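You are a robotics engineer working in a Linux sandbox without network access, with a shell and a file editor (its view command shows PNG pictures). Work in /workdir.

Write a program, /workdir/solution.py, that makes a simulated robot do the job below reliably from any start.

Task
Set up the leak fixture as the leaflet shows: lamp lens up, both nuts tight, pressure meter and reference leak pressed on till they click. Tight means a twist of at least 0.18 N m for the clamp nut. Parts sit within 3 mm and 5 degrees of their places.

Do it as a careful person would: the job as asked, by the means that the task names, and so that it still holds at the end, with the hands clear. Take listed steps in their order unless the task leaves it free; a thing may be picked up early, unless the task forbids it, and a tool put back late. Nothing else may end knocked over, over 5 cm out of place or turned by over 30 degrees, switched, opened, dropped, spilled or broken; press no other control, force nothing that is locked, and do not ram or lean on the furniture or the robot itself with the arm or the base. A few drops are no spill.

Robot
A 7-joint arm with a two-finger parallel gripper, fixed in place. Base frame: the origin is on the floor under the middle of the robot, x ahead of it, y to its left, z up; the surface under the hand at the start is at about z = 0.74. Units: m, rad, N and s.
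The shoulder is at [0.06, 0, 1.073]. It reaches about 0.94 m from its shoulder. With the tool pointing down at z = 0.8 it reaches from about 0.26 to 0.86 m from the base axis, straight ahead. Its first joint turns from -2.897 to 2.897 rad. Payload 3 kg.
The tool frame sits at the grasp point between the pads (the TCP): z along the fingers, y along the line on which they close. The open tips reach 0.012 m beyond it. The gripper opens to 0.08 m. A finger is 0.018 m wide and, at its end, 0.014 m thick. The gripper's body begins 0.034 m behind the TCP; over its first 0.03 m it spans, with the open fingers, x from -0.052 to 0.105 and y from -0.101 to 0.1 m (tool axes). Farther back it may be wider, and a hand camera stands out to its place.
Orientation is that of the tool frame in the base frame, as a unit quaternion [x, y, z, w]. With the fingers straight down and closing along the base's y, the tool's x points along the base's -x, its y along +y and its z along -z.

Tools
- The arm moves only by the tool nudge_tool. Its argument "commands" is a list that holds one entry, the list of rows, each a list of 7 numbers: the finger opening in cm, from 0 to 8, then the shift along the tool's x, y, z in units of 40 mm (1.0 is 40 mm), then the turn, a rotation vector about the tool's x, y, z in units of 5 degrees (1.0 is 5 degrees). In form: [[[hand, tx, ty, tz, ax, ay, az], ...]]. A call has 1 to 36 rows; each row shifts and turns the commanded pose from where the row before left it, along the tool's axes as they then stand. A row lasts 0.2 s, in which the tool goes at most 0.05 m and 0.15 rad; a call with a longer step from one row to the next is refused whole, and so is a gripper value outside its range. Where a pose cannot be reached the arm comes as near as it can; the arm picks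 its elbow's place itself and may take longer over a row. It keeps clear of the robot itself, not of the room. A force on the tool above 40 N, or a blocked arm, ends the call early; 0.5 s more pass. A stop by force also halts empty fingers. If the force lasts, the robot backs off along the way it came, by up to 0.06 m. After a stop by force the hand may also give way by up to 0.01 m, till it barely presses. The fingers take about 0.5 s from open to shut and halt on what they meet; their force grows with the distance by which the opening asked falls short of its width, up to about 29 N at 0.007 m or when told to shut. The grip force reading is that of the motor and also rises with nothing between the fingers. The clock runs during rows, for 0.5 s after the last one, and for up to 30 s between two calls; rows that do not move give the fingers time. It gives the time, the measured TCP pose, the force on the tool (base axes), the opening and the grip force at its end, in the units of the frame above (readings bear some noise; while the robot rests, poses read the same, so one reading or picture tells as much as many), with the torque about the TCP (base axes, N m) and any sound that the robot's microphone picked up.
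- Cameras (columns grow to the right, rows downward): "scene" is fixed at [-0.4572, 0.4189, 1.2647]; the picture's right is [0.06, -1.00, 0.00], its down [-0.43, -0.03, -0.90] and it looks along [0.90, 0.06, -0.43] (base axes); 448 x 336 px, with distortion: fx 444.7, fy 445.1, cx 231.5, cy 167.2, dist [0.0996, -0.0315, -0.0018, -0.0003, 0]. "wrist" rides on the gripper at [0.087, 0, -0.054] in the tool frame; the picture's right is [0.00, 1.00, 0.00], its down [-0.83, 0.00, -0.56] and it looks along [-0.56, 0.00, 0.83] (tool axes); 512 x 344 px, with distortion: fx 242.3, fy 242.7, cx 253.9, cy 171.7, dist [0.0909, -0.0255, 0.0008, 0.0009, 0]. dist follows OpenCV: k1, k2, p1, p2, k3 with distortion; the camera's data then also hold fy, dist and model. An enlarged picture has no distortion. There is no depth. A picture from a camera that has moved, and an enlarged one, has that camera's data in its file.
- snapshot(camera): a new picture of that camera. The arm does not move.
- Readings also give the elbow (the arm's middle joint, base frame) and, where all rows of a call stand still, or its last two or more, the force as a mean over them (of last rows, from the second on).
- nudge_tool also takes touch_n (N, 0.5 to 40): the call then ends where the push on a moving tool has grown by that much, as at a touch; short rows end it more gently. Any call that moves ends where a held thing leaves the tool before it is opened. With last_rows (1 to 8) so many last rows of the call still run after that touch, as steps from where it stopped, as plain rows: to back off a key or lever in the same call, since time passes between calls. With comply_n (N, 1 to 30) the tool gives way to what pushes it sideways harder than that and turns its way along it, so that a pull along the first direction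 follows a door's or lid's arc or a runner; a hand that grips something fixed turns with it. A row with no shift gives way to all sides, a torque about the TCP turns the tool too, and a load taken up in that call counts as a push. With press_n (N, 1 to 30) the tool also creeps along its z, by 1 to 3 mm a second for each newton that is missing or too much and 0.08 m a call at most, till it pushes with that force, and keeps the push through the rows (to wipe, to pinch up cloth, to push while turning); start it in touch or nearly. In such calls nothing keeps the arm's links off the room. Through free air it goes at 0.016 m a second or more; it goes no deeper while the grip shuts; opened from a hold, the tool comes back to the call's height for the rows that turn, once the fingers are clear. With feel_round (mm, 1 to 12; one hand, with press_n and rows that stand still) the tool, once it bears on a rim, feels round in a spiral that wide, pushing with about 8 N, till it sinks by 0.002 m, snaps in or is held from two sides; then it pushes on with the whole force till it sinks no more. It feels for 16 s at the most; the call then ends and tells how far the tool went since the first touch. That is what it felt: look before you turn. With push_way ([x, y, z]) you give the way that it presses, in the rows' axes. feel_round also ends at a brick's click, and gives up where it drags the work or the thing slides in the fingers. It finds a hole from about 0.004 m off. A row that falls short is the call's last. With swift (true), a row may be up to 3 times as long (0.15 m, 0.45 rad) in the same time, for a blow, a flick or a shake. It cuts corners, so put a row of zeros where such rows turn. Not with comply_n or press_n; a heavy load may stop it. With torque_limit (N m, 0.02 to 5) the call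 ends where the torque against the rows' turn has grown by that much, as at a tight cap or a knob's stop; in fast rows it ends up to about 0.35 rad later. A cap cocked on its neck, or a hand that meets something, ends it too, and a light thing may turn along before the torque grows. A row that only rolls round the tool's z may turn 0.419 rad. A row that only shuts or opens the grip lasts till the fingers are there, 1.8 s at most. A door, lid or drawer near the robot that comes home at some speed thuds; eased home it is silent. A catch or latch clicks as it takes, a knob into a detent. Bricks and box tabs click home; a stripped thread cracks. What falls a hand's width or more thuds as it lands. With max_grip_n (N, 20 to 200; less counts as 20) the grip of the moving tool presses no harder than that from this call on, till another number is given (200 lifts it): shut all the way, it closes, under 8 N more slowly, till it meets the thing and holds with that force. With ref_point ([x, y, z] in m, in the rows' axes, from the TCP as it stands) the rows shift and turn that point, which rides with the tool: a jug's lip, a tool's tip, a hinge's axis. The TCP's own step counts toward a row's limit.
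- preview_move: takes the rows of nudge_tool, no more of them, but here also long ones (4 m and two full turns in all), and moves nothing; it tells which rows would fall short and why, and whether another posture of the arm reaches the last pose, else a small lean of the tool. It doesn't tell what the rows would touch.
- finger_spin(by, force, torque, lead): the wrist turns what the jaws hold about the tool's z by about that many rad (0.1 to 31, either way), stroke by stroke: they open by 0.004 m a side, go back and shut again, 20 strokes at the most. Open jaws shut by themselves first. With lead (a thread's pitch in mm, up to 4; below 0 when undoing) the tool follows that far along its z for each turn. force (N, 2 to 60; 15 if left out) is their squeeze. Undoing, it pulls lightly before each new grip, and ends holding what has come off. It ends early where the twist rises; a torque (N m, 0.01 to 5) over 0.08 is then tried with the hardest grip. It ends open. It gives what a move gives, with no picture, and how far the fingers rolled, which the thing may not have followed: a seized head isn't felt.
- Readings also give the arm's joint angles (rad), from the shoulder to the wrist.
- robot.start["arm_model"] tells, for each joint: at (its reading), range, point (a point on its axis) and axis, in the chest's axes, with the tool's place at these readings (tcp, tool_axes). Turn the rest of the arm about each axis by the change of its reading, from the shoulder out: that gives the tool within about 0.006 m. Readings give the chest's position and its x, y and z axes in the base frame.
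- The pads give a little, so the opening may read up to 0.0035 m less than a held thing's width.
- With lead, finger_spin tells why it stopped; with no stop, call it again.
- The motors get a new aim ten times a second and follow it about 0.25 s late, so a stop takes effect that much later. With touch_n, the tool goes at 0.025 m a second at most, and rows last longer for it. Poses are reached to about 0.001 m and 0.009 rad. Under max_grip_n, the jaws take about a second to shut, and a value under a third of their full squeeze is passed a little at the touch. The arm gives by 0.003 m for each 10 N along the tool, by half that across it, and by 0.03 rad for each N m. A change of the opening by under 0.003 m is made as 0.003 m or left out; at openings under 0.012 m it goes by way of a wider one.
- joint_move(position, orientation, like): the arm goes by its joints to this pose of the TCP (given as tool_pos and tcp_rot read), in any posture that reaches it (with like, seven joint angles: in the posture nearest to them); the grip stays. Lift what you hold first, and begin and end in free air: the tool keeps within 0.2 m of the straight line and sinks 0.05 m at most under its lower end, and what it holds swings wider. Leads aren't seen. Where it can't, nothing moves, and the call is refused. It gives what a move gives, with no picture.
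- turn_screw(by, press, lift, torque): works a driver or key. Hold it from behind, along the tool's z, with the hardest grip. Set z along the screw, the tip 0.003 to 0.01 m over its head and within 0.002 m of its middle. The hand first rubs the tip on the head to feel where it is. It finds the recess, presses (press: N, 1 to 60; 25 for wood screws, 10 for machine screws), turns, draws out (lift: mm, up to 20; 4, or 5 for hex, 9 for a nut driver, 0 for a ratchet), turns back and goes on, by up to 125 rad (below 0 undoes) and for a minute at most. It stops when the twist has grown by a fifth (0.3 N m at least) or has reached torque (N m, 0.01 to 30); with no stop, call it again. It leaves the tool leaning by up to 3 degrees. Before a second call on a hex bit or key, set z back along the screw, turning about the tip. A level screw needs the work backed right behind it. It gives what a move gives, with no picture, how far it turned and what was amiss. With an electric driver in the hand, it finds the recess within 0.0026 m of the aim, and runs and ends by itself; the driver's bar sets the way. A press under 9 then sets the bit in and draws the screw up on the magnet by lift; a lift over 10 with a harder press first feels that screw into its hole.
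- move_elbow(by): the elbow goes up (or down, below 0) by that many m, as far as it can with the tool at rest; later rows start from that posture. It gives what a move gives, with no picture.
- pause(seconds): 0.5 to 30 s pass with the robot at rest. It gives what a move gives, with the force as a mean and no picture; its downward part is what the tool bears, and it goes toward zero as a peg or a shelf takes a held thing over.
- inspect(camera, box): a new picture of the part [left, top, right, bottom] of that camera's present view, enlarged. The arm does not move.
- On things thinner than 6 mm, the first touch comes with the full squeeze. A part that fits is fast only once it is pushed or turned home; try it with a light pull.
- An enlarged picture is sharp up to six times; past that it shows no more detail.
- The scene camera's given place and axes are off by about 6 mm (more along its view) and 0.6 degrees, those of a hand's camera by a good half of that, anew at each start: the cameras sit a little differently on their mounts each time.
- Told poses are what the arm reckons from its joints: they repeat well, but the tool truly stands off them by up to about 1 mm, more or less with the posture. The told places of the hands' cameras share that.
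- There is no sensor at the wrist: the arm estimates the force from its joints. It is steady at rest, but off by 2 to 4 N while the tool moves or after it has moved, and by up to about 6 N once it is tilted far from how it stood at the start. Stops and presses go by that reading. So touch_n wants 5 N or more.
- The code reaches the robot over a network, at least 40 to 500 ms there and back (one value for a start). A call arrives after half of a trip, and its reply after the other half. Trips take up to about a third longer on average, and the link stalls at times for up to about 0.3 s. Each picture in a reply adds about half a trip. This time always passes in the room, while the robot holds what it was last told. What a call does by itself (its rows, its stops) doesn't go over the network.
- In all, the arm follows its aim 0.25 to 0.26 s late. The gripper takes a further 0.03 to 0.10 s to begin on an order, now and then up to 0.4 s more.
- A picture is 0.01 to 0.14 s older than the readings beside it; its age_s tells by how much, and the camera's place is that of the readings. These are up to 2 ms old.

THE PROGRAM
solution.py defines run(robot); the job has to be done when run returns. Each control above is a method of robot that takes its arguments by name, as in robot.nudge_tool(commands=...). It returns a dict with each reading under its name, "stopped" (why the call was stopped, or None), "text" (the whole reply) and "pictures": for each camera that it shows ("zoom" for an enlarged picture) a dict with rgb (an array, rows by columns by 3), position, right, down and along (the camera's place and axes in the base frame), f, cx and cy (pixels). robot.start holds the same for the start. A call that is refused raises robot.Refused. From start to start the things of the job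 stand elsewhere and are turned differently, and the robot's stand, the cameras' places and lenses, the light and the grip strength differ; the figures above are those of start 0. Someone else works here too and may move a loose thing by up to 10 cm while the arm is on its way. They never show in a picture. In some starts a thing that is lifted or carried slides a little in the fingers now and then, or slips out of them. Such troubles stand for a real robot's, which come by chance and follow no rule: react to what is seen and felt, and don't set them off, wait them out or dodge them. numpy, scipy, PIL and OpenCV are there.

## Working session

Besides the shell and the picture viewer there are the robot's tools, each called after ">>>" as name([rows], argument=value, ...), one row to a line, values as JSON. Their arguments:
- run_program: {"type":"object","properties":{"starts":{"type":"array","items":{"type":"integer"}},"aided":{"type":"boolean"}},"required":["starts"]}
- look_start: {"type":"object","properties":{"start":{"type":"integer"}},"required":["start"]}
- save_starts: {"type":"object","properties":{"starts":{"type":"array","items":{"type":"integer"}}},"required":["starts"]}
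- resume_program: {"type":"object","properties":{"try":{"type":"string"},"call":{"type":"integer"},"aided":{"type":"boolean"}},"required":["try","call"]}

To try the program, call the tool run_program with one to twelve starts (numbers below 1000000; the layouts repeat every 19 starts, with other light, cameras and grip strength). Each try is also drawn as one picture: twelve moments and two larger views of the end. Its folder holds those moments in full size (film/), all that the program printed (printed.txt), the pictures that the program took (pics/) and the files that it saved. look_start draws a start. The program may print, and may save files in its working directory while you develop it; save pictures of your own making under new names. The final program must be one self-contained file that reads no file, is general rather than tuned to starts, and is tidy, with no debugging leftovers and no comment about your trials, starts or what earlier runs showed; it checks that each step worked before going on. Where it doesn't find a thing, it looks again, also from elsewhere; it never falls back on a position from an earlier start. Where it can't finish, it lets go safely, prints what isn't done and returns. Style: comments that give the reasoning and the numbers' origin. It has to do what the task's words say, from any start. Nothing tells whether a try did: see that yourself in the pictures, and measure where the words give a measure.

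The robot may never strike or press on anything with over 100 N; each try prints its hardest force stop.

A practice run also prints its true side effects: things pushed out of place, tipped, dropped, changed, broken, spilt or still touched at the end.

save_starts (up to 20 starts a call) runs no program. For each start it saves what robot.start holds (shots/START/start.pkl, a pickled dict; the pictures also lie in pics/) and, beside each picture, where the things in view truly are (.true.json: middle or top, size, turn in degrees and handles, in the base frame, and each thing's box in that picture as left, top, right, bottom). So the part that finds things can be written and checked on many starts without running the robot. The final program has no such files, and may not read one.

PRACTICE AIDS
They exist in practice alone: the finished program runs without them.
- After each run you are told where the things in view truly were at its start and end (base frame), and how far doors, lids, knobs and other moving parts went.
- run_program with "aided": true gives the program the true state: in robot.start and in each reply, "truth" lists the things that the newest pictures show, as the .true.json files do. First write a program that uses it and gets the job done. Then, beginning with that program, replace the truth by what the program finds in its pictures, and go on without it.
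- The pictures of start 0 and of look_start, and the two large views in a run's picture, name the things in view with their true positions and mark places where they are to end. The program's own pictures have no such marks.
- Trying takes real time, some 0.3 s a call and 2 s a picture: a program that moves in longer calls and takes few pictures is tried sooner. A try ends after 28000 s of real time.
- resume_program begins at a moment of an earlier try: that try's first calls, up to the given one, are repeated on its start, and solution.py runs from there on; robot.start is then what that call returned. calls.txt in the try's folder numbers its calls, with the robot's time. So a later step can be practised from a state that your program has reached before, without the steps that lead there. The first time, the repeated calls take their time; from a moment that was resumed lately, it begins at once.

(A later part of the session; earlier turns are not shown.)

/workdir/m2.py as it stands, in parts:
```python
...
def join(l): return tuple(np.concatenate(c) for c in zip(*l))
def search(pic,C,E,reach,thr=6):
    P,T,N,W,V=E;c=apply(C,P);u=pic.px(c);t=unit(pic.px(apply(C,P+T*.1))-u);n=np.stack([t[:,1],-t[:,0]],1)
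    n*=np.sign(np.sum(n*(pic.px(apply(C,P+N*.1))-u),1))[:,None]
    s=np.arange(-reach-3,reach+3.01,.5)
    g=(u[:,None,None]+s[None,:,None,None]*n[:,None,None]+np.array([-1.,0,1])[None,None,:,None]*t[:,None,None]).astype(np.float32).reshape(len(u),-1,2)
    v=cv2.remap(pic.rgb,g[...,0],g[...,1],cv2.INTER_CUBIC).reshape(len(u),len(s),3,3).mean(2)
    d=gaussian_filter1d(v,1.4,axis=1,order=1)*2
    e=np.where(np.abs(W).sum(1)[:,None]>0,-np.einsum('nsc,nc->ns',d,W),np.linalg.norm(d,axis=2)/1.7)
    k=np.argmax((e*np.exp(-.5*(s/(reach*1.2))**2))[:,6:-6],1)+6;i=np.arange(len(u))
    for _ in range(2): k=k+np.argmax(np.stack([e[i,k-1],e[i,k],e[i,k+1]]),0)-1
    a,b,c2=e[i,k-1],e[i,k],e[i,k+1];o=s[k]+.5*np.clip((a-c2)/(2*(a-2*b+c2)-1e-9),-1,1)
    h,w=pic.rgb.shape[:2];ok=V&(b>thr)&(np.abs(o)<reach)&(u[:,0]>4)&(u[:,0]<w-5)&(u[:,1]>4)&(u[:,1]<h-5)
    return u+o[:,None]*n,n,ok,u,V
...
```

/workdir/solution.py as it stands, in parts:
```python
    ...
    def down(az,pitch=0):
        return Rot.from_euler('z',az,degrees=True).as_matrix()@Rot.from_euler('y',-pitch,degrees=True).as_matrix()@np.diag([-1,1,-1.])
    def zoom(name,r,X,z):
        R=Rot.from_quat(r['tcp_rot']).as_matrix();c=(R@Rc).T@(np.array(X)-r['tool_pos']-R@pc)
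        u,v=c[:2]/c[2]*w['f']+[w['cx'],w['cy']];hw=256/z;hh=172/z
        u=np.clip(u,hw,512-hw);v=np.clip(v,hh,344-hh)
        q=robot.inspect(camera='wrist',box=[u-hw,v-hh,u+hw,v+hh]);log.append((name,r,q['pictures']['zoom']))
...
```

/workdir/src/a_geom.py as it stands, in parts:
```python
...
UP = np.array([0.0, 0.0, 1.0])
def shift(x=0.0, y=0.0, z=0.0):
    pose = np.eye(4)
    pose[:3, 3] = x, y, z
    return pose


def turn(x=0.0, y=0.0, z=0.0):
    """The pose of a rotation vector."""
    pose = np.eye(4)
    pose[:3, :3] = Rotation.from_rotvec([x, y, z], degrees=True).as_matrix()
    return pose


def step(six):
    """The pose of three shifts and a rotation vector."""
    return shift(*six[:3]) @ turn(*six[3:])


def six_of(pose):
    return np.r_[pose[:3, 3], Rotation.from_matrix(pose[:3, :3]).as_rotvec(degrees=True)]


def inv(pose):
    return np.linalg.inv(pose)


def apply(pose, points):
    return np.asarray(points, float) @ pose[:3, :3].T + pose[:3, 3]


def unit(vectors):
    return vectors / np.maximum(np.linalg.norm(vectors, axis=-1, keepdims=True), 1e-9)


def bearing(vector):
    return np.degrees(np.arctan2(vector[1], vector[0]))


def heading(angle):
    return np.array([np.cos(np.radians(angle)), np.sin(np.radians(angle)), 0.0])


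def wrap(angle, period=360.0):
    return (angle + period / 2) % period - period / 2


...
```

View /workdir/tmp/a.png

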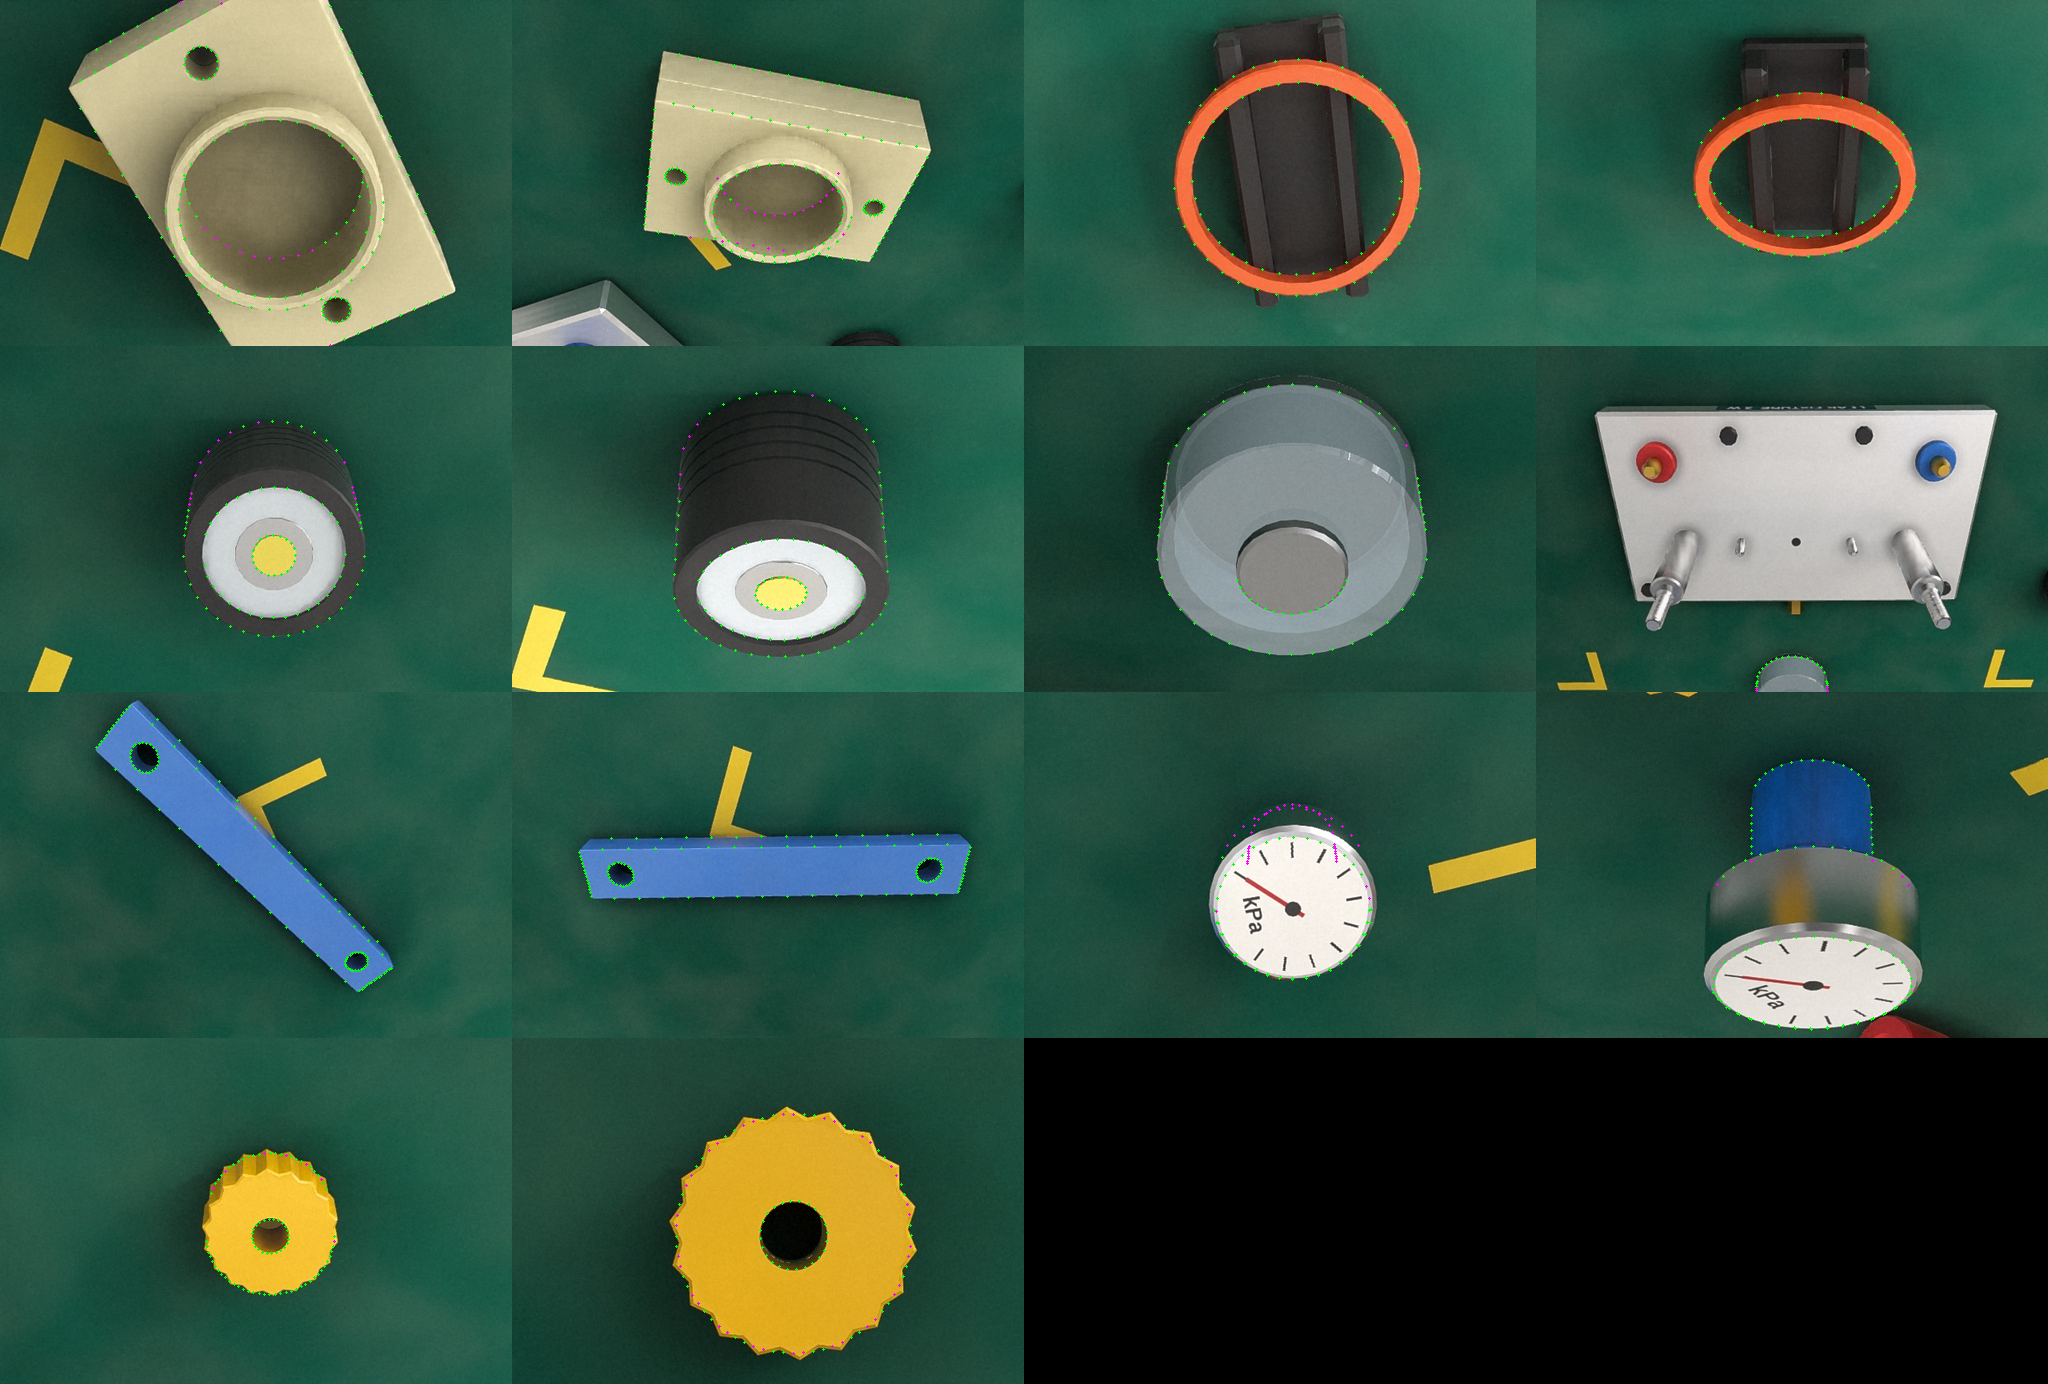

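```bash
cd /workdir
python3 -c "
import json,numpy as np
for i in range(19):
    T={}
    for c in ['scene','wrist']:
        for t in json.load(open(f'shots/{i}/pics/000_{c}.true.json'))['things']:
            T[(t['name'],tuple(t['centre']))]=t
    o=[]
    for k,t in sorted(T.items()):
        x,y=k[1][0]-.06,k[1][1];r=np.hypot(x,y);n=k[0].split()[-1]
        if r>.775 and n!='rest' or n=='leak': o.append(f\"{n} {r*1e3:.0f}\"+(f\" rel{(t['yaw']-np.degrees(np.arctan2(y,x))+180)%360-180:.0f}\" if n in('bar','nest','leak','ring') else ''))
    print(i,' | '.join(o))
"
```

```text
0 bar 796 rel56 | nut 821 | nut 823 | leak 632 rel27 | bell 807
1 nut 808 | nut 888 | meter 794 | leak 760 rel2 | bell 804
2 lamp 776 | nest 831 rel-169 | leak 792 rel1
3 nut 791 | lamp 780 | leak 716 rel134
4 bar 815 rel121 | lamp 797 | leak 510 rel-73 | bell 788
5 bar 831 rel-91 | nut 801 | nest 803 rel-85 | leak 735 rel173 | bell 789
6 nut 820 | lamp 802 | leak 767 rel-83 | ring 796 rel50 | bell 828
7 nest 864 rel-88 | leak 518 rel170
8 bar 785 rel68 | leak 780 rel24
9 lamp 790 | leak 677 rel25 | ring 793 rel86 | bell 821
10 bar 818 rel5 | nut 804 | nest 786 rel-67 | leak 694 rel126
11 nut 811 | lamp 776 | leak 726 rel94 | bell 841
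12 meter 800 | leak 819 rel-51 | ring 861 rel64
13 bar 861 rel-48 | leak 514 rel162 | bell 822
14 nut 835 | lamp 776 | leak 820 rel-160 | bell 784
15 nut 799 | lamp 788 | leak 835 rel54 | ring 815 rel30
16 bar 847 rel-58 | meter 806 | leak 724 rel37 | bell 823
17 nut 799 | leak 813 rel-50 | ring 802 rel39
18 bar 873 rel105 | nut 797 | meter 786 | leak 676 rel8 | ring 786 rel102
```

```bash
cd /workdir; cat > src/b_shapes.py <<'EOF'


# ---------------------------------------------------------------------------
# Outlines. Each thing is described by the edges that a camera at `eye` (in the
# thing's own frame, z up from its foot) sees of it. An edge is a table with one
# row per point: place, tangent, outward direction, and the mix of red, green
# and blue that falls off outward across it. All sizes are measured on enlarged
# pictures from the calibrated hand camera, to about 0.2 mm.
# ---------------------------------------------------------------------------

LIGHT = np.array([0.33, 0.33, 0.33])
DARK = -LIGHT
RED = np.array([0.5, -0.5, 0.0])
BLUE = np.array([-0.5, 0.0, 0.5])
ORANGE = np.array([0.6, -0.3, -0.3])
YELLOW = np.array([0.4, 0.2, -0.6])
EITHER = np.zeros(3)  # any change of colour: the ground behind the edge varies

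POST_X, STUD_TOP, BAR_SEAT = 70.0, 112.3, 80.6
PLATE_TOP, DOWEL_TOP = 20.0, 37.6
PORT_X, PORT_Y, PORT_TOP, NIPPLE_TOP = 80.0, -52.0, 28.0, 42.0
NEST_DECK, NEST_TOP, NEST_FLOOR = 25.4, 37.0, 14.0
RING_HEIGHT, REST_HEIGHT = 4.6, 13.4


def edge(points, tangents, outward, colour):
    return np.hstack(np.broadcast_arrays(points, tangents, outward, colour))


def rim(radius, z, colour, eye, half=None, at=(0.0, 0.0), count=40):
    """A level circle, or its half that is 'near' to the eye or 'far' from it."""
    angles = np.linspace(0, 2 * np.pi, count, endpoint=False)
    outward = np.stack([np.cos(angles), np.sin(angles), 0 * angles], 1)
    points = radius * outward + [*at, z]
    rows = edge(points, np.cross(UP, outward), outward, colour)
    if half is None:
        return rows
    facing = np.sum(outward * unit((eye - points) * [1, 1, 0]), 1)
    return rows[facing > 0.15 if half == 'near' else facing < -0.15]


def line(a, b, outward, colour, count):
    a, b = np.array(a, float), np.array(b, float)
    return edge(a + np.linspace(0.07, 0.93, count)[:, None] * (b - a), unit(b - a), outward, colour)


def flanks(radius, low, high, colour, eye, at=(0.0, 0.0), count=8):
    """The two straight sides of a cylinder's silhouette."""
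    toward = eye[:2] - at
    spread = np.degrees(np.arccos(min(radius / np.linalg.norm(toward), 1.0)))
    sides = [heading(bearing(toward) + way * spread) for way in (1, -1)]
    return np.vstack([line(radius * s + [*at, low], radius * s + [*at, high], s, colour, count) for s in sides])


def drum(radius, low, high, colour, eye, at=(0.0, 0.0), count=40):
    """The two round ends of a cylinder's silhouette."""
    return np.vstack([rim(radius, low, colour, eye, 'near' if eye[2] > low else 'far', at, count),
                      rim(radius, high, colour, eye, 'far' if eye[2] > high else 'near', at, count)])


def block(x0, x1, y0, y1, low, high, colour, eye, spacing=6.0):
    """The level edges of a block's silhouette, and the top edges of the sides that face the eye."""
    corners = np.array([[x0, y0, 0], [x1, y0, 0], [x1, y1, 0], [x0, y1, 0]], float)
    rows = []
    for a, b in zip(corners, np.roll(corners, -1, 0)):
        outward = np.cross(unit(b - a), UP)
        count = max(5, int(np.linalg.norm(b - a) / spacing))
        facing = unit(eye - (a + b) / 2) @ outward
        z = UP * (low if facing > 0 else high)
        rows.append(line(a + z, b + z, outward, colour, count))
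        if facing > 0.3:
            rows.append(line(a + UP * high, b + UP * high, outward, EITHER, count // 2))
    return np.vstack(rows)


def fixture_outline(eye):
    """Origin under the centre hole, x from the blue port to the red one, y toward the leaflet."""
    rows = [rim(2.85, PLATE_TOP, DARK, eye, count=12)]
    for side, colour in ((1, RED), (-1, BLUE)):
        rows += [drum(4.7, 20.6, 23.6, DARK, eye, at, 20) for at in ((side * 38, -66), (side * 100, 34))]
        rows.append(drum(10.63, 20.8, 27.35, colour, eye, (side * PORT_X, PORT_Y), 28))
    for a, b, outward in (((110, -77.7), (110, 44.1), (1, 0, 0)), ((-110, -77.7), (-110, 44.1), (-1, 0, 0)),
                          ((-110, -77.7), (110, -77.7), (0, -1, 0)), ((-110, 44.1), (110, 44.1), (0, 1, 0))):
        if (eye - [*a, 0]) @ outward < 0:  # only the far edges stand clean against the mat
            rows.append(line([*a, PLATE_TOP], [*b, PLATE_TOP], outward, LIGHT, 14))
    return np.vstack(rows)


def nest_outline(eye):
    return np.vstack([block(-44, 44, -29, 29, 0.5, NEST_DECK, EITHER, eye), rim(21.9, 35.5, DARK, eye)]
                     + [rim(3.6, NEST_DECK, DARK, eye, at=(x, 0), count=16) for x in (-35, 35)])


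def ring_outline(eye):
    return np.vstack([drum(29.4, 0.3, RING_HEIGHT, ORANGE, eye, count=48),
                      rim(25.4, RING_HEIGHT, -ORANGE, eye, 'near', count=48),
                      rim(25.4, 0.3, -ORANGE, eye, 'far', count=48)])


def lamp_outline(eye):
    return np.vstack([drum(20.8, 0.4, 33.6, EITHER, eye, count=28), rim(16.4, 32.8, LIGHT, eye, 'far'),
                      rim(16.4, 34.1, LIGHT, eye, 'near'), rim(5.0, 33.6, YELLOW, eye, count=20)])


def bell_outline(eye):
    return np.vstack([drum(29.05, 3.4, 24.6, EITHER, eye, count=56), flanks(29.05, 4, 24, EITHER, eye, count=4),
                      rim(11.9, 29.1, EITHER, eye, 'far')])


def bar_outline(eye):
    return np.vstack([block(-85.9, 85.9, -12, 12, 0.4, 13.9, BLUE, eye)]
                     + [rim(5.75, 13.9, DARK, eye, at=(x, 0), count=24) for x in (-POST_X, POST_X)])


def nut_outline(eye):
    """18 teeth between radii 14.6 and 15.9 on a boss 5.8 high, and the bore."""
    corners = [(15.9, 14.6)[k % 2] * heading(10 * k) for k in range(37)]
    rows = [rim(4.3, 20.0, DARK, eye, count=32)]
    for a, b in zip(corners, corners[1:]):
        middle = (a + b) / 2
        facing = unit(middle) @ unit((eye - middle) * [1, 1, 0])
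        if abs(facing) > 0.35:
            z = 5.8 if facing > 0 else 19.6
            rows.append(edge((middle + UP * z)[None], unit(b - a), np.cross(unit(b - a), UP), YELLOW))
    return np.vstack(rows)


def meter_outline(eye):
    """The white dial and its black hub, and the blue foot where the head doesn't hide it."""
    foot = np.vstack([rim(11.0, 0.3, BLUE, eye, 'near'), flanks(11.0, 1, 21, BLUE, eye, count=10)])
    toward = eye - foot[:, :3]
    at_head = foot[:, :3] + toward * ((22 - foot[:, 2:3]) / toward[:, 2:3])
    return np.vstack([rim(17.2, 39.0, LIGHT, eye, count=48), rim(1.8, 39.4, DARK, eye, count=12),
                      foot[np.linalg.norm(at_head[:, :2], axis=1) > 20]])


def leak_outline(eye):
    """z runs from the socket's mouth to the brass tip."""
    return np.vstack([flanks(11.0, 1, 18, RED, eye, count=10), flanks(10.5, 20, 39, RED, eye, count=10),
                      rim(10.7, 0.3, RED, eye, 'near' if eye[2] > 0 else 'far'),
                      rim(10.1, 39.7, RED, eye, 'far' if eye[2] > 40 else 'near')])
EOF
cat > src/c_fit.py <<'EOF'


# ---------------------------------------------------------------------------
# Pictures, and fitting outlines to them.
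# ---------------------------------------------------------------------------

def finger_boxes(narrow, wide):
    """The room that the fingers take between two openings, as pairs of corners in the tool frame."""
    boxes = []
    for side in (1, -1):
        boxes.append([[-9, side * narrow / 2, -7], [9, side * (wide / 2 + 14.5), 12]])
        boxes.append([[-11, side * (narrow / 2 + 9), -36], [11, side * (wide / 2 + 26), -7]])
    return np.sort(np.array(boxes, float), axis=1)


def box_corners(box):
    return np.array(list(itertools.product(*np.transpose(box))), float)


def camera_pose(data):
    pose = shift(*(1000 * np.array(data['position'])))
    pose[:3, :3] = Rotation.from_matrix(np.stack([data['right'], data['down'], data['along']], 1)).as_matrix()
    return pose


class Picture:
    """An enlarged picture: those have no distortion, so a pinhole describes them."""

    def __init__(self, data, tool=None, opening=None):
        self.rgb = data['rgb'].astype(np.float32)
        self.f, self.centre = data['f'], np.array([data['cx'], data['cy']])
        self.told = self.camera = camera_pose(data)
        self.tool, self.opening = tool, opening
        self.clear = np.ones(self.rgb.shape[:2], np.uint8)

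    def correct(self, mount, margin):
        """Allow for how the camera truly sits on its mount, and blank out the fingers."""
        self.camera = self.told @ mount
        self.clear[:] = 1
        for low, high in finger_boxes(self.opening, self.opening):
            corners = self.project(apply(self.tool, box_corners([low - margin, high + margin])))
            cv2.fillConvexPoly(self.clear, cv2.convexHull(np.round(corners).astype(np.int32)), 0)

    def pixels(self, local):
        return local[..., :2] / np.maximum(local[..., 2:], 1.0) * self.f + self.centre

    def project(self, points):
        return self.pixels(apply(inv(self.camera), points))

    def on_level(self, pixels, z):
        """Where the rays through these pixels meet a level plane."""
        flat = (np.asarray(pixels, float) - self.centre) / self.f
        rays = np.concatenate([flat, np.ones(flat.shape[:-1] + (1,))], -1) @ self.camera[:3, :3].T
        return self.camera[:3, 3] + rays * (z - self.camera[2, 3]) / np.minimum(rays[..., 2:], -1e-3)

    def shows(self, pixels, border=3):
        rows, columns = self.clear.shape
        u, v = np.moveaxis(np.round(np.clip(pixels, -1, 1e4)).astype(int), -1, 0)
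        inside = (u >= border) & (u < columns - border) & (v >= border) & (v < rows - border)
        return inside & (self.clear[v.clip(0, rows - 1), u.clip(0, columns - 1)] > 0)

    def edges(self, outline, view, reach):
        """Look across each point of an outline, up to `reach` mm, for the picture's edge.

        `view` is the thing's pose in the camera's frame. Gives the points in view, their
        pixels, normals and offsets to the edge, whether there is one, and pixels per mm.
        """
        rows = outline(inv(view)[:3, 3])
        rows = rows[self.shows(self.pixels(apply(view, rows[:, :3])))]
        if not len(rows):
            return None
        points, tangents, outward, colour = np.split(rows, 4, axis=1)
        local = apply(view, points)
        scale = self.f / np.median(local[:, 2])
        pixels = self.pixels(local)
        along = unit(self.pixels(apply(view, points + 0.1 * tangents)) - pixels)
        normals = along[:, ::-1] * [1, -1]
        normals *= np.sign(np.sum(normals * (self.pixels(apply(view, points + 0.1 * outward)) - pixels), 1))[:, None]
        span = max(reach * scale, 1.5)
        offsets = np.arange(-np.ceil(span) - 3, np.ceil(span) + 3.1, 0.5)
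        grid = (pixels[:, None, None] + offsets[:, None, None] * normals[:, None, None]
                + np.array([-1.0, 0.0, 1.0])[:, None] * along[:, None, None]).astype(np.float32)
        strip = cv2.remap(self.rgb, grid.reshape(len(rows), -1, 2), None, cv2.INTER_CUBIC,
                          borderMode=cv2.BORDER_REPLICATE).reshape(len(rows), -1, 3, 3).mean(2)
        slope = 2 * gaussian_filter1d(strip, 1.5, axis=1, order=1)  # grey levels per pixel
        strength = np.where(colour.any(1)[:, None], -np.einsum('nsc,nc->ns', slope, colour),
                            np.linalg.norm(slope, axis=2) / np.sqrt(3))
        inner = strength[:, 1:-1]
        peaks = (inner >= strength[:, :-2]) & (inner > strength[:, 2:]) & (np.abs(offsets[1:-1]) <= span)
        peaks &= (inner > 3.0) & self.shows(grid[:, 1:-1, 1], 1)  # grain alone makes slopes of 1 to 2
        merit = np.where(peaks, np.sqrt(np.abs(inner)) * np.exp(-0.5 * (offsets[1:-1] / span) ** 2), 0)
        best, each = np.argmax(merit, 1) + 1, np.arange(len(rows))
        before, at, after = (strength[each, best + k] for k in (-1, 0, 1))
        offset = offsets[best] + 0.25 * (before - after) / np.minimum(before - 2 * at + after, -1e-6)
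        return points, pixels, normals, offset, peaks.any(1), scale


def solve(outline, pictures, views, slack, reaches):
    """Find the unknowns that lay an outline on the pictures' edges.

    `views(x)` gives the thing's pose in each camera; `slack` is how far each unknown may
    be from zero. Returns them with the share of the outline that lies on edges.
    """
    slack = np.array(slack, float)
    free = np.flatnonzero(slack)
    x = np.zeros(len(slack))

    def match(reach):
        found = [(k, p.edges(outline, view, reach)) for k, (p, view) in enumerate(zip(pictures, views(x)))]
        return [(k, *edges) for k, edges in found if edges is not None]

    def misses(matches, x):
        poses = views(x)
        return np.concatenate([(np.sum((pictures[k].pixels(apply(poses[k], points)) - pixels) * normals, 1)
                                - offset)[hit] / scale for k, points, pixels, normals, offset, hit, scale in matches])

    for reach in reaches:
        matches = match(reach)
        if sum(m[5].sum() for m in matches) < 10:
            return x, 0.0
        spread = max(reach / 4, 0.4 / max(m[6] for m in matches))
        miss = misses(matches, x)
        slopes = np.stack([(misses(matches, x + 0.01 * np.eye(len(x))[k]) - miss) / 0.01 for k in free], 1)
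        change = np.zeros(len(free))
        for _ in range(5):  # Cauchy weights, so that hidden stretches and foreign edges don't pull
            weight = 1 / (spread ** 2 + (miss + slopes @ change) ** 2) / 4
            change = -np.linalg.solve(slopes.T @ (slopes * weight[:, None]) + np.diag(slack[free] ** -2),
                                      slopes.T @ (miss * weight) + x[free] / slack[free] ** 2)
        x[free] += change
    matches = match(0.6)
    close = [hit & (np.abs(offset) < max(1.0, 0.35 * scale)) for *_, offset, hit, scale in matches]
    return x, sum(c.sum() for c in close) / max(sum(len(c) for c in close), 30)


def fit(outline, pictures, pose, slack, reach=3.0, about=None):
    """Refine a pose by shifts and turns in the frame `about` (level axes at its origin if left out)."""
    about = shift(*pose[:3, 3]) if about is None else about
    own = inv(about) @ pose
    cameras = [inv(p.camera) @ about for p in pictures]
    reaches = [reach, reach, reach / 2, min(reach / 2, 1.0), 0.6, 0.6]
    x, score = solve(outline, pictures, lambda x: [c @ step(x) @ own for c in cameras], slack, reaches)
    return about @ step(x) @ own, score
EOF
cat > src/e_arm.py <<'EOF'


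# ---------------------------------------------------------------------------
# The arm.
# ---------------------------------------------------------------------------

FINGERS_DOWN = np.diag([-1.0, 1.0, -1.0, 1.0])


def hand(facing, pitch=0.0):
    """Fingers down, the camera looking toward a bearing; pitch swings the fingers that way and the camera down."""
    return turn(z=facing) @ turn(y=-pitch) @ FINGERS_DOWN


def raised(pose, height):
    return shift(z=height) @ pose


class Trouble(Exception):
    """A step went wrong in a way that calls for looking again and starting it over."""


class Arm:
    def __init__(self, robot):
        self.robot = robot
        self.read(robot.start)
        self.aim = self.pose  # rows add up on the commanded pose, not on the measured one
        self.jaws = 80.0
        model = robot.start['arm_model']
        self.zero_pose, self.zero_joints = self.pose, np.array(model['at'])
        self.limits = np.array(model['range'])
        self.axes = unit(np.array(model['axis']))
        self.pivots = 1000 * (np.array(model['point']) + robot.start['chest position'])
        self.shoulder = self.pivots[0]
        self.lens = robot.start['pictures']['wrist']
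        self.camera = inv(self.pose) @ camera_pose(self.lens)  # as told, in the tool frame
        self.camera_samples = []
        self.mount = np.eye(4)  # from the told camera to the true one
        self.mount_doubt = 5.0

    def read(self, reply):
        self.pose = shift(*(1000 * np.array(reply['tool_pos'])))
        self.pose[:3, :3] = Rotation.from_quat(reply['tcp_rot']).as_matrix()
        self.joints = np.array(reply['joint angles'])
        self.opening = 1000 * reply['opening']
        self.force = np.array(reply['force'])
        self.reply = reply
        return reply

    # -- kinematics

    def chain(self, joints):
        """The tool's pose, and each joint's pivot and axis, at these joint angles."""
        turns = Rotation.from_rotvec(self.axes * (joints - self.zero_joints)[:, None]).as_matrix()
        pose, pivots, axes = np.eye(4), [], []
        for rotation, pivot, axis in zip(turns, self.pivots, self.axes):
            pivots.append(pose[:3, :3] @ pivot + pose[:3, 3])
            axes.append(pose[:3, :3] @ axis)
            link = np.eye(4)
            link[:3, :3], link[:3, 3] = rotation, pivot - rotation @ pivot
            pose = pose @ link
        return pose @ self.zero_pose, np.array(pivots), np.array(axes)

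    def outward(self, point):
        return bearing(point - self.shoulder)

    def radius(self, point):
        return np.linalg.norm((point - self.shoulder)[:2])

    def split(self, pose):
        """A tool pose as position, lean and bearing, the bearing counted the way that the last joint can turn."""
        across = np.cross(-UP, pose[:3, 2])
        lean = unit(across) * np.degrees(np.arctan2(np.linalg.norm(across), -pose[2, 2]))
        middle = self.outward(pose[:3, 3]) - np.degrees(self.limits[6].mean())
        facing = middle + wrap(bearing(-(turn(*-lean) @ pose)[:3, 0]) - middle)
        return np.r_[pose[:3, 3], lean, facing]

    def posture(self, pose, margin=0.12):
        """Joint angles for a pose with the elbow up, or None if one is within `margin` rad of a limit."""
        out = self.outward(pose[:3, 3])
        joints = np.array([np.radians(out), 0.5, 0.0, 1.7, 0.0, 0.9, np.radians(out - self.split(pose)[6])])
        for _ in range(40):
            tool, pivots, axes = self.chain(joints)
            twist = Rotation.from_matrix(pose[:3, :3] @ tool[:3, :3].T).as_rotvec()
            error = np.r_[pose[:3, 3] - tool[:3, 3], 300 * twist]  # a radian weighs as 300 mm
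            if np.linalg.norm(error) < 0.5:
                inside = (joints > self.limits[:, 0] + margin) & (joints < self.limits[:, 1] - margin)
                return joints if inside.all() else None
            slopes = np.hstack([np.cross(axes, tool[:3, 3] - pivots), 300 * axes]).T
            slopes[:, 2] *= 0.3  # spare the third joint, which swings the elbow sideways
            change = slopes.T @ np.linalg.solve(slopes @ slopes.T + 25 * np.eye(6), error)
            change[2] *= 0.3
            joints = joints + change / max(1.0, np.abs(change).max() / 0.4)
            joints[3] = max(joints[3], 0.7)  # the elbow is straight at 0.47 rad and loses control near there
        return None

    # -- moving

    def between(self, start, goal, shares):
        a, b = self.split(start), self.split(goal)
        return [shift(*v[:3]) @ turn(*v[3:6]) @ hand(v[6]) for v in a + np.outer(shares, b - a)]

    def nudge(self, poses, **options):
        rows, last = [], self.aim
        for pose in poses:
            rows.append([self.jaws / 10, *(six_of(inv(last) @ pose) / [40, 40, 40, 5, 5, 5]).tolist()])
            last = pose
        reply = self.read(self.robot.nudge_tool(commands=[rows], **options))
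        error = six_of(inv(last) @ self.pose)
        astray = np.linalg.norm(error[:3]) > 4 or np.linalg.norm(error[3:]) > 2
        self.aim = self.pose if reply['stopped'] or astray else last
        return not reply['stopped'] and not astray

    def move(self, goal, pace=40.0, **options):
        """Go straight, at most `pace` mm a row, easing in and out. True if the tool got there."""
        way = self.split(goal) - self.split(self.aim)
        swing = np.linalg.norm(way[3:6]) + abs(way[6])
        count = int(np.ceil(1.3 * max(np.linalg.norm(way[:3]) / pace, swing / 8.0, 0.1)))  # 8.6 degrees a row at most
        even = np.arange(1, count + 1) / count
        poses = self.between(self.aim, goal, even - 0.3 * np.sin(2 * np.pi * even) / (2 * np.pi))
        return all(self.nudge(poses[k:k + 36], **options) for k in range(0, count, 36))

    def set_jaws(self, opening, **options):
        self.jaws = float(np.clip(opening, 0, 80))
        self.nudge([self.aim], **options)

    # -- looking

    def viewpoint(self, point, attitude, distance, row=0.35):
        """The tool pose of this attitude from which `point` shows that far down the picture's middle."""
        ray = unit(np.array([0, (row * self.lens['rgb'].shape[0] - self.lens['cy']) / self.lens['f'], 1]))
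        return shift(*(point - apply(attitude @ self.camera, distance * ray))) @ attitude

    def look(self, points=None):
        """A picture enlarged round these points, or the whole view. It also tells the tool's pose
        to 0.1 mm, which is finer than the readings do."""
        size = np.array(self.lens['rgb'].shape[1::-1], float)
        middle, half = size / 2, size / 2
        if points is not None:
            local = apply(inv(self.pose @ self.camera @ self.mount), points)
            flat = local[:, :2] / np.maximum(local[:, 2:], 20.0)
            flat *= 1 + self.lens['dist'][0] * np.minimum(np.sum(flat ** 2, 1, keepdims=True), 1.0)
            pixels = np.clip(flat * self.lens['f'] + [self.lens['cx'], self.lens['cy']], 0, size)
            half = size / 2 * np.clip(np.max(np.ptp(pixels, axis=0) / size), 0.2, 1.0)
            middle = np.clip((pixels.min(0) + pixels.max(0)) / 2, half, size - half)
        box = np.clip(np.round([middle - half, middle + half]), 0, size).astype(int).ravel().tolist()
        data = self.robot.inspect(camera='wrist', box=box)['pictures']['zoom']
        if len(self.camera_samples) < 8:  # the readings' noise averages out of the camera's told place
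            self.camera_samples.append(six_of(inv(self.pose) @ camera_pose(data)))
            self.camera = step(np.mean(self.camera_samples, 0))
        self.pose = camera_pose(data) @ inv(self.camera)
        picture = Picture(data, self.pose, self.opening)
        picture.correct(self.mount, self.mount_doubt)
        return picture
EOF
cat > src/d_find.py <<'EOF'


# ---------------------------------------------------------------------------
# Finding things by colour.
# ---------------------------------------------------------------------------

def colours(picture):
    """Masks of the colours that tell the things apart; hue is in degrees, the rest from 0 to 1."""
    hue, purity, value = np.moveaxis(cv2.cvtColor(cv2.GaussianBlur(picture.rgb, (0, 0), 0.7) / 255,
                                                  cv2.COLOR_RGB2HSV), -1, 0)
    hue = wrap(hue - 150) + 150  # from -30 to 330, so that red doesn't straddle the ends
    masks = {
        'mat': (hue > 125) & (hue < 185) & (purity > 0.3),
        'red': (hue < 9) & (purity > 0.5) & (value > 0.2),
        'blue': (hue > 200) & (hue < 240) & (purity > 0.45) & (value > 0.15),
        'grey': (purity < 0.3) & (value > 0.25),
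    }
    return {name: mask & (picture.clear > 0) for name, mask in masks.items()}


def blobs(picture, mask, z, least, most):
    """The middles of a mask's patches whose area on the level z lies between these mm^2."""
    _, _, stats, middles = cv2.connectedComponentsWithStats(mask.astype(np.uint8))
    here, right, below = (picture.on_level(middles[1:] + d, z) for d in ([0, 0], [1, 0], [0, 1]))
    area = stats[1:, cv2.CC_STAT_AREA] * np.linalg.norm(np.cross(right - here, below - here), axis=1)
    return here[(area > least) & (area < most)]


def share(picture, mask, points):
    """The share of these points that show the mask's colour."""
    pixels = picture.project(points)
    u, v = np.round(pixels[picture.shows(pixels, 1)]).astype(int).T
    return mask[v, u].sum() / len(points)


def spot_fixture(picture, table):
    """A red and a blue disc, 160 mm apart on a grey plate."""
    masks = colours(picture)
    face = np.array([[x, y, PLATE_TOP] for x in range(-100, 101, 20) for y in range(-70, 41, 15)], float)
    best, best_score = None, 0.5
    for red in blobs(picture, masks['red'], table + 25, 100, 900):
        for blue in blobs(picture, masks['blue'], table + 25, 100, 900):
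            if abs(np.linalg.norm(red - blue) - 2 * PORT_X) < 14:
                pose = shift(*((red + blue) / 2 - 25 * UP)) @ turn(z=bearing(red - blue)) @ shift(y=-PORT_Y)
                if share(picture, masks['grey'], apply(pose, face)) > 0.7:
                    pose, score = fit(fixture_outline, [picture], pose, [9, 9, 6, 0, 0, 3], 5.0)
                    if score > best_score:
                        best, best_score = pose, score
    return best
EOF
cat > src/z_survey.py <<'EOF'

import pickle
TABLE=740.0
def run(robot):
    arm=Arm(robot);log={}
    size=robot.start['pictures']['scene']['rgb'].shape
    scene=Picture(robot.inspect(camera='scene',box=[0,0,size[1],size[0]])['pictures']['zoom'])
    mat=colours(scene)['mat']
    bs=np.arange(-120,121,5)
    w=np.array([share(scene,mat,[arm.shoulder*[1,1,0]+r*heading(b)+UP*TABLE for r in range(450,850,20)]) for b in bs])
    mid=(bs*w).sum()/w.sum();print('mid',mid)
    def station(b):
        att=hand(b,-12);eye=arm.shoulder*[1,1,0]+530*heading(b)+UP*(TABLE+430)
        return shift(*(eye-(att@arm.camera)[:3,3]))@att
    print(arm.move(station(mid)),arm.joints)
    p=arm.look();log['first']=p
    F=spot_fixture(p,TABLE);print('fixture',six_of(F).round(1),arm.outward(F[:3,3]),arm.radius(F[:3,3]))
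    plate=apply(F,box_corners([[-120,-88,20],[120,54,20]]));c=apply(F,[0,-17,20]);out=arm.outward(c)
    P=[]
    for az,pitch,d in [(0,25,290),(-70,0,290),(0,-10,290),(80,0,290)]:
        goal=arm.viewpoint(c,hand(out+az,pitch),d);ok=arm.move(goal);P.append(arm.look(plate))
        print(ok,arm.joints,arm.posture(goal),six_of(inv(arm.aim)@arm.pose).round(2))
    x,score=solve(fixture_outline,P,lambda x:[inv(p.told@step(x[:6]))@F@step(x[6:]) for p in P],[4,4,4,.5,.5,.5,10,10,6,0,0,3],[8,6,4,3,2,1,.6,.6])
    arm.mount=step(x[:6]);arm.mount_doubt=1.5;F=F@step(x[6:]);print('CAL',x[:6].round(2),six_of(F).round(2),round(score,2),six_of(arm.camera).round(2))
    for p in P:
        p.correct(arm.mount,1.5);f,s=fit(fixture_outline,[p],F,[3,3,3,0,0,1],1.);print(six_of(inv(F)@f).round(2),round(s,2))
    S=[];T={}
    for b in (28,0,-28):
        ok=arm.move(station(out+b))
        S.append(arm.look());print(ok,arm.joints)
        for t in robot.pause(seconds=.5)['truth']: T[(t['name'],tuple(t['centre']))]=t
    pk=lambda p:dict(p.__dict__,rgb=p.rgb.astype(np.uint8))
    pickle.dump(dict(F=F,mount=arm.mount,cal=[pk(p) for p in P],survey=[pk(p) for p in S],first=pk(log['first']),truth=list(T.values()),start={k:v for k,v in robot.start.items()}),open('log.pkl','wb'))
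EOF
cat src/a_geom.py src/b_shapes.py src/c_fit.py src/d_find.py src/e_arm.py src/z_survey.py > solution.py; python3 -c "import solution"
```

```text
(no output)
```

>>> run_program(starts=[9,12], aided=true)

```text
start 9: the program ran to its end; ended at 28 s after 20 calls; force stops 0; side effects: none; picture: runs/006_start9/film.png
truly, at the start (base frame, m): nylon nest middle [0.2, 0.648, 0.758], turned -83.0 degrees; seal ring middle [0.18, 0.784, 0.755], turned 167.0 degrees; deck lamp middle [0.321, 0.746, 0.757], turned 149.0 degrees; test bell middle [0.533, 0.671, 0.755], turned -103.0 degrees; clamp bar middle [0.679, 0.237, 0.747], turned -116.0 degrees; pressure meter middle [0.518, 0.33, 0.759], turned 40.0 degrees; reference leak middle [0.618, 0.383, 0.751], turned 59.0 degrees; clamp nut middle [0.457, 0.299, 0.75], turned 175.0 degrees; clamp nut middle [0.36, 0.398, 0.75], turned -97.0 degrees
truly, at the end (base frame, m): nylon nest middle [0.2, 0.648, 0.758], turned -83.0 degrees; seal ring middle [0.18, 0.784, 0.755], turned 167.0 degrees; deck lamp middle [0.321, 0.746, 0.757], turned 149.0 degrees; test bell middle [0.533, 0.671, 0.755], turned -103.0 degrees; clamp bar middle [0.679, 0.237, 0.747], turned -116.0 degrees; pressure meter middle [0.518, 0.33, 0.759], turned 40.0 degrees; reference leak middle [0.618, 0.383, 0.751], turned 59.0 degrees; clamp nut middle [0.457, 0.299, 0.75], turned 175.0 degrees; clamp nut middle [0.36, 0.398, 0.75], turned -97.0 degrees
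mid 39.756493506493506
True [ 0.852  0.293 -0.185  1.573  0.049  1.489 -0.037]
fixture [435.1 579.  737.7   0.    0.  -44.8] 57.06053534622579 689.9095208806017
True [ 1.021  0.12  -0.017  2.463  0.016  0.12  -0.01 ] [ 1.00188783e+00  1.22716524e-01  2.00883556e-04  2.46196191e+00
  1.91915059e-03  1.20120281e-01 -1.85701851e-03] [-0.12  0.27 -1.34 -0.12 -0.09  0.03]
True [ 1.222  0.459 -0.216  1.698  0.113  0.998  1.189] [ 1.03378504e+00  4.48301688e-01  3.72676794e-07  1.70368278e+00
 -4.68563532e-04  9.88782912e-01  1.25387722e+00] [-0.51  0.03 -0.54  0.13 -0.    0.18]
True [ 1.031  0.635 -0.04   1.365  0.026  1.316 -0.016] [ 1.00125752e+00  6.33500168e-01  7.18118944e-05  1.36941064e+00
  7.61626093e-04  1.31270446e+00 -7.62699457e-04] [ 0.01  0.28 -0.81 -0.09 -0.   -0.15]
True [ 0.831  0.466  0.157  1.682 -0.084  1.    -1.377] [ 9.67147904e-01  4.59853559e-01  7.79310669e-05  1.68521993e+00
  7.16616440e-04  9.97349024e-01 -1.43133085e+00] [ 0.02  0.01 -0.89  0.02  0.01  0.12]
CAL [-4.26 -1.6  -1.77  0.1   0.47 -0.19] [434.71 576.47 740.26   0.     0.   -44.28] 0.89 [ 86.78  -0.11 -52.99 -26.79 -26.78  87.01]
[-0.5   0.02 -0.08  0.    0.    0.08] 0.92
[ 0.01 -0.05 -0.02  0.    0.   -0.  ] 0.98
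[ 0.19  0.17  0.18  0.    0.   -0.05] 0.87
[ 0.02  0.01 -0.12  0.    0.   -0.04] 0.89
True [ 1.244  0.297  0.286  1.573 -0.073  1.492  0.051]
True [ 0.99   0.29   0.01   1.573  0.002  1.487 -0.002]
True [ 0.677  0.29  -0.192  1.58   0.052  1.485 -0.04 ]

start 12: the program ran to its end; ended at 35 s after 20 calls; force stops 0; side effects: none; picture: runs/006_start12/film.png
truly, at the start (base frame, m): nylon nest middle [0.237, 0.509, 0.758], turned -103.0 degrees; seal ring middle [0.303, 0.826, 0.755], turned 138.0 degrees; deck lamp middle [0.416, 0.324, 0.757], turned 111.0 degrees; test bell middle [0.332, 0.619, 0.755], turned 64.0 degrees; clamp bar middle [0.672, 0.335, 0.747], turned 130.0 degrees; pressure meter middle [0.754, 0.398, 0.759], turned 131.0 degrees; reference leak middle [0.699, 0.512, 0.751], turned -12.0 degrees; clamp nut middle [0.627, 0.282, 0.75], turned 141.0 degrees; clamp nut middle [0.688, 0.436, 0.75], turned 68.0 degrees
truly, at the end (base frame, m): nylon nest middle [0.237, 0.509, 0.758], turned -103.0 degrees; seal ring middle [0.303, 0.826, 0.755], turned 138.0 degrees; deck lamp middle [0.416, 0.324, 0.757], turned 111.0 degrees; test bell middle [0.332, 0.619, 0.755], turned 64.0 degrees; clamp bar middle [0.672, 0.335, 0.747], turned 130.0 degrees; pressure meter middle [0.754, 0.398, 0.759], turned 131.0 degrees; reference leak middle [0.699, 0.512, 0.751], turned -12.0 degrees; clamp nut middle [0.627, 0.282, 0.75], turned 141.0 degrees; clamp nut middle [0.688, 0.436, 0.75], turned 68.0 degrees
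mid 43.288043478260875
True [ 0.737  0.29   0.021  1.573 -0.005  1.489  0.003]
fixture [510.7 501.1 740.8   0.    0.  -44.6] 48.049354186902434 674.0631727487009
True [ 0.77   0.077  0.063  2.515 -0.052  0.113  0.042] [ 8.38593779e-01  7.77044273e-02 -4.20263113e-04  2.51457181e+00
 -6.60129197e-03  1.13478537e-01  5.91112796e-03] [-0.02 -0.22 -0.49  0.29 -0.    0.02]
True [ 0.958  0.401 -0.096  1.772  0.042  0.974  1.23 ] [ 8.72425321e-01  3.96520562e-01 -4.83034222e-05  1.77538013e+00
  1.90349079e-05  9.71417563e-01  1.25507270e+00] [-0.55 -0.08  0.9   0.28 -0.01  0.13]
True [ 0.766  0.576  0.093  1.459 -0.051  1.283  0.028] [ 8.39593241e-01  5.73568544e-01 -1.38519724e-04  1.46063763e+00
 -1.73859461e-03  1.28236640e+00  9.11722635e-04] [-0.75  0.19  0.62  0.03  0.03  0.15]
True [ 0.522  0.429  0.318  1.751 -0.157  0.99  -1.339] [ 8.05477552e-01  4.08931786e-01 -5.63213176e-05  1.75773070e+00
 -8.46960471e-04  9.73251015e-01 -1.42939005e+00] [ 0.78  0.31  0.41 -0.23  0.06 -0.04]
CAL [-1.28 -3.06  0.81 -0.19  0.7   0.47] [506.56 504.6  739.43   0.     0.   -44.6 ] 0.69 [ 86.89  -0.09 -53.05 -26.88 -26.81  87.1 ]
[-3.46  0.32 -0.1   0.    0.    0.28] 0.94
[-0.15  0.02  0.21  0.    0.    0.06] 0.96
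[ 0.47  0.22 -0.58  0.    0.   -0.08] 0.84
[-0.41 -0.09 -0.95  0.    0.   -0.  ] 0.89
True [ 0.965  0.318  0.429  1.567 -0.12   1.497  0.084]
True [ 0.653  0.3    0.216  1.569 -0.056  1.492  0.033]
True [ 0.412  0.297 -0.07   1.566  0.017  1.497 -0.014]
```

```bash
cd /workdir; cat > off.py <<'EOF'
import pickle,glob,sys
for f in ['a_geom','b_shapes','c_fit','d_find','e_arm']: exec(open(f'/workdir/src/{f}.py').read())
from lib import tile,save
np.set_printoptions(suppress=True,linewidth=200)
def unpack(d):
    p=Picture.__new__(Picture);p.__dict__.update(d);p.rgb=p.rgb.astype(np.float32);return p
def overlay(p,outline,pose,k=1.5,im=None):
    if im is None:
        im=p.rgb.copy();im[p.clear==0]*=.75;im=cv2.resize(im.astype(np.uint8),None,fx=k,fy=k,interpolation=cv2.INTER_CUBIC)
    e=p.edges(outline,inv(p.camera)@pose,.6) if outline else None
    if e:
        _,px,n,off,hit,sc=e
        for u,o,h in zip(px,off,hit): cv2.circle(im,tuple(np.round((u+.5)*k-.5).astype(int).tolist()),1,(0,255,0) if h and abs(o)<max(1,.35*sc) else (255,0,255),-1)
    return im
EOF
cat > t1.py <<'EOF'
from off import *
for r in ['runs/006_start9','runs/006_start12']:
    L=pickle.load(open(r+'/log.pkl','rb'));P=[unpack(d) for d in L['cal']];F=L['F'];M=L['mount']
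    for sub in ([0,1,2,3],[1,2,3]):
        Q=[P[i] for i in sub]
        x,score=solve(fixture_outline,Q,lambda x:[inv(p.told@step(x[:6]))@F@step(x[6:]) for p in Q],[4,4,4,.5,.5,.5,10,10,6,0,0,3],[8,6,4,3,3,3,2,2,2,1,1,.6,.6])
        print(x[:6].round(2),six_of(F@step(x[6:])).round(2),score)
    print([json.load(open(f))['age_s'] for json in [__import__('json')] for f in sorted(glob.glob(r+'/pics/*zoom.json'))])
EOF
python3 t1.py; cat runs/006_start12/calls.txt | head -20
```

```text
[-4.27 -1.6  -1.77  0.1   0.47 -0.2 ] [434.71 576.47 740.26   0.     0.   -44.27] 0.8946648426812586
[-3.28 -2.23 -0.69  0.11  0.23  0.06] [434.81 576.34 739.02   0.     0.   -44.63] 0.9097472924187726
[0.02, 0.046, 0.042, 0.022, 0.034, 0.024, 0.016, 0.036, 0.042]
[-1.27 -3.04  0.8  -0.19  0.7   0.48] [506.56 504.6  739.44   0.     0.   -44.61] 0.6861924686192469
[-1.01 -3.8   1.63 -0.23  0.65  0.42] [506.56 504.55 738.37   0.     0.   -44.58] 0.862453531598513
[0.098, 0.043, 0.043, 0.04, 0.028, 0.052, 0.044, 0.05, 0.024]
1 0.2 s inspect
2 3.1 s nudge_tool
3 3.4 s inspect
4 5.9 s nudge_tool
5 6.2 s inspect
6 10.5 s nudge_tool
7 10.9 s inspect
8 14.5 s nudge_tool
9 14.9 s inspect
10 18.9 s nudge_tool
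11 19.3 s inspect
12 23.1 s nudge_tool
13 23.4 s inspect
14 25.0 s pause
15 27.9 s nudge_tool
16 28.3 s inspect
17 29.8 s pause
18 32.7 s nudge_tool
19 33.0 s inspect
20 34.6 s pause
```

```bash
cd /workdir; python3 - <<'EOF'
s=open('src/z_survey.py').read()
s=s.replace("ok=arm.move(goal);P.append(arm.look(plate))","""ok=arm.move(goal);seq=[]
        for k in range(3):
            p=arm.look(plate);f,sc=fit(fixture_outline,[p],F,[9,9,9,0,0,3],5.);print('  ',k,arm.reply['clock'],six_of(inv(arm.aim)@arm.pose).round(2),six_of(f).round(2),round(sc,2));arm.read(robot.pause(seconds=.5))
        P.append(p)""")
s=s.replace("for b in (28,0,-28):","for b in ():").replace("import pickle","import pickle\nnp.set_printoptions(suppress=True,linewidth=200)")
open('tmp/z.py','w').write(s)
EOF
cat src/a_geom.py src/b_shapes.py src/c_fit.py src/d_find.py src/e_arm.py tmp/z.py > solution.py
```

```text
(no output)
```

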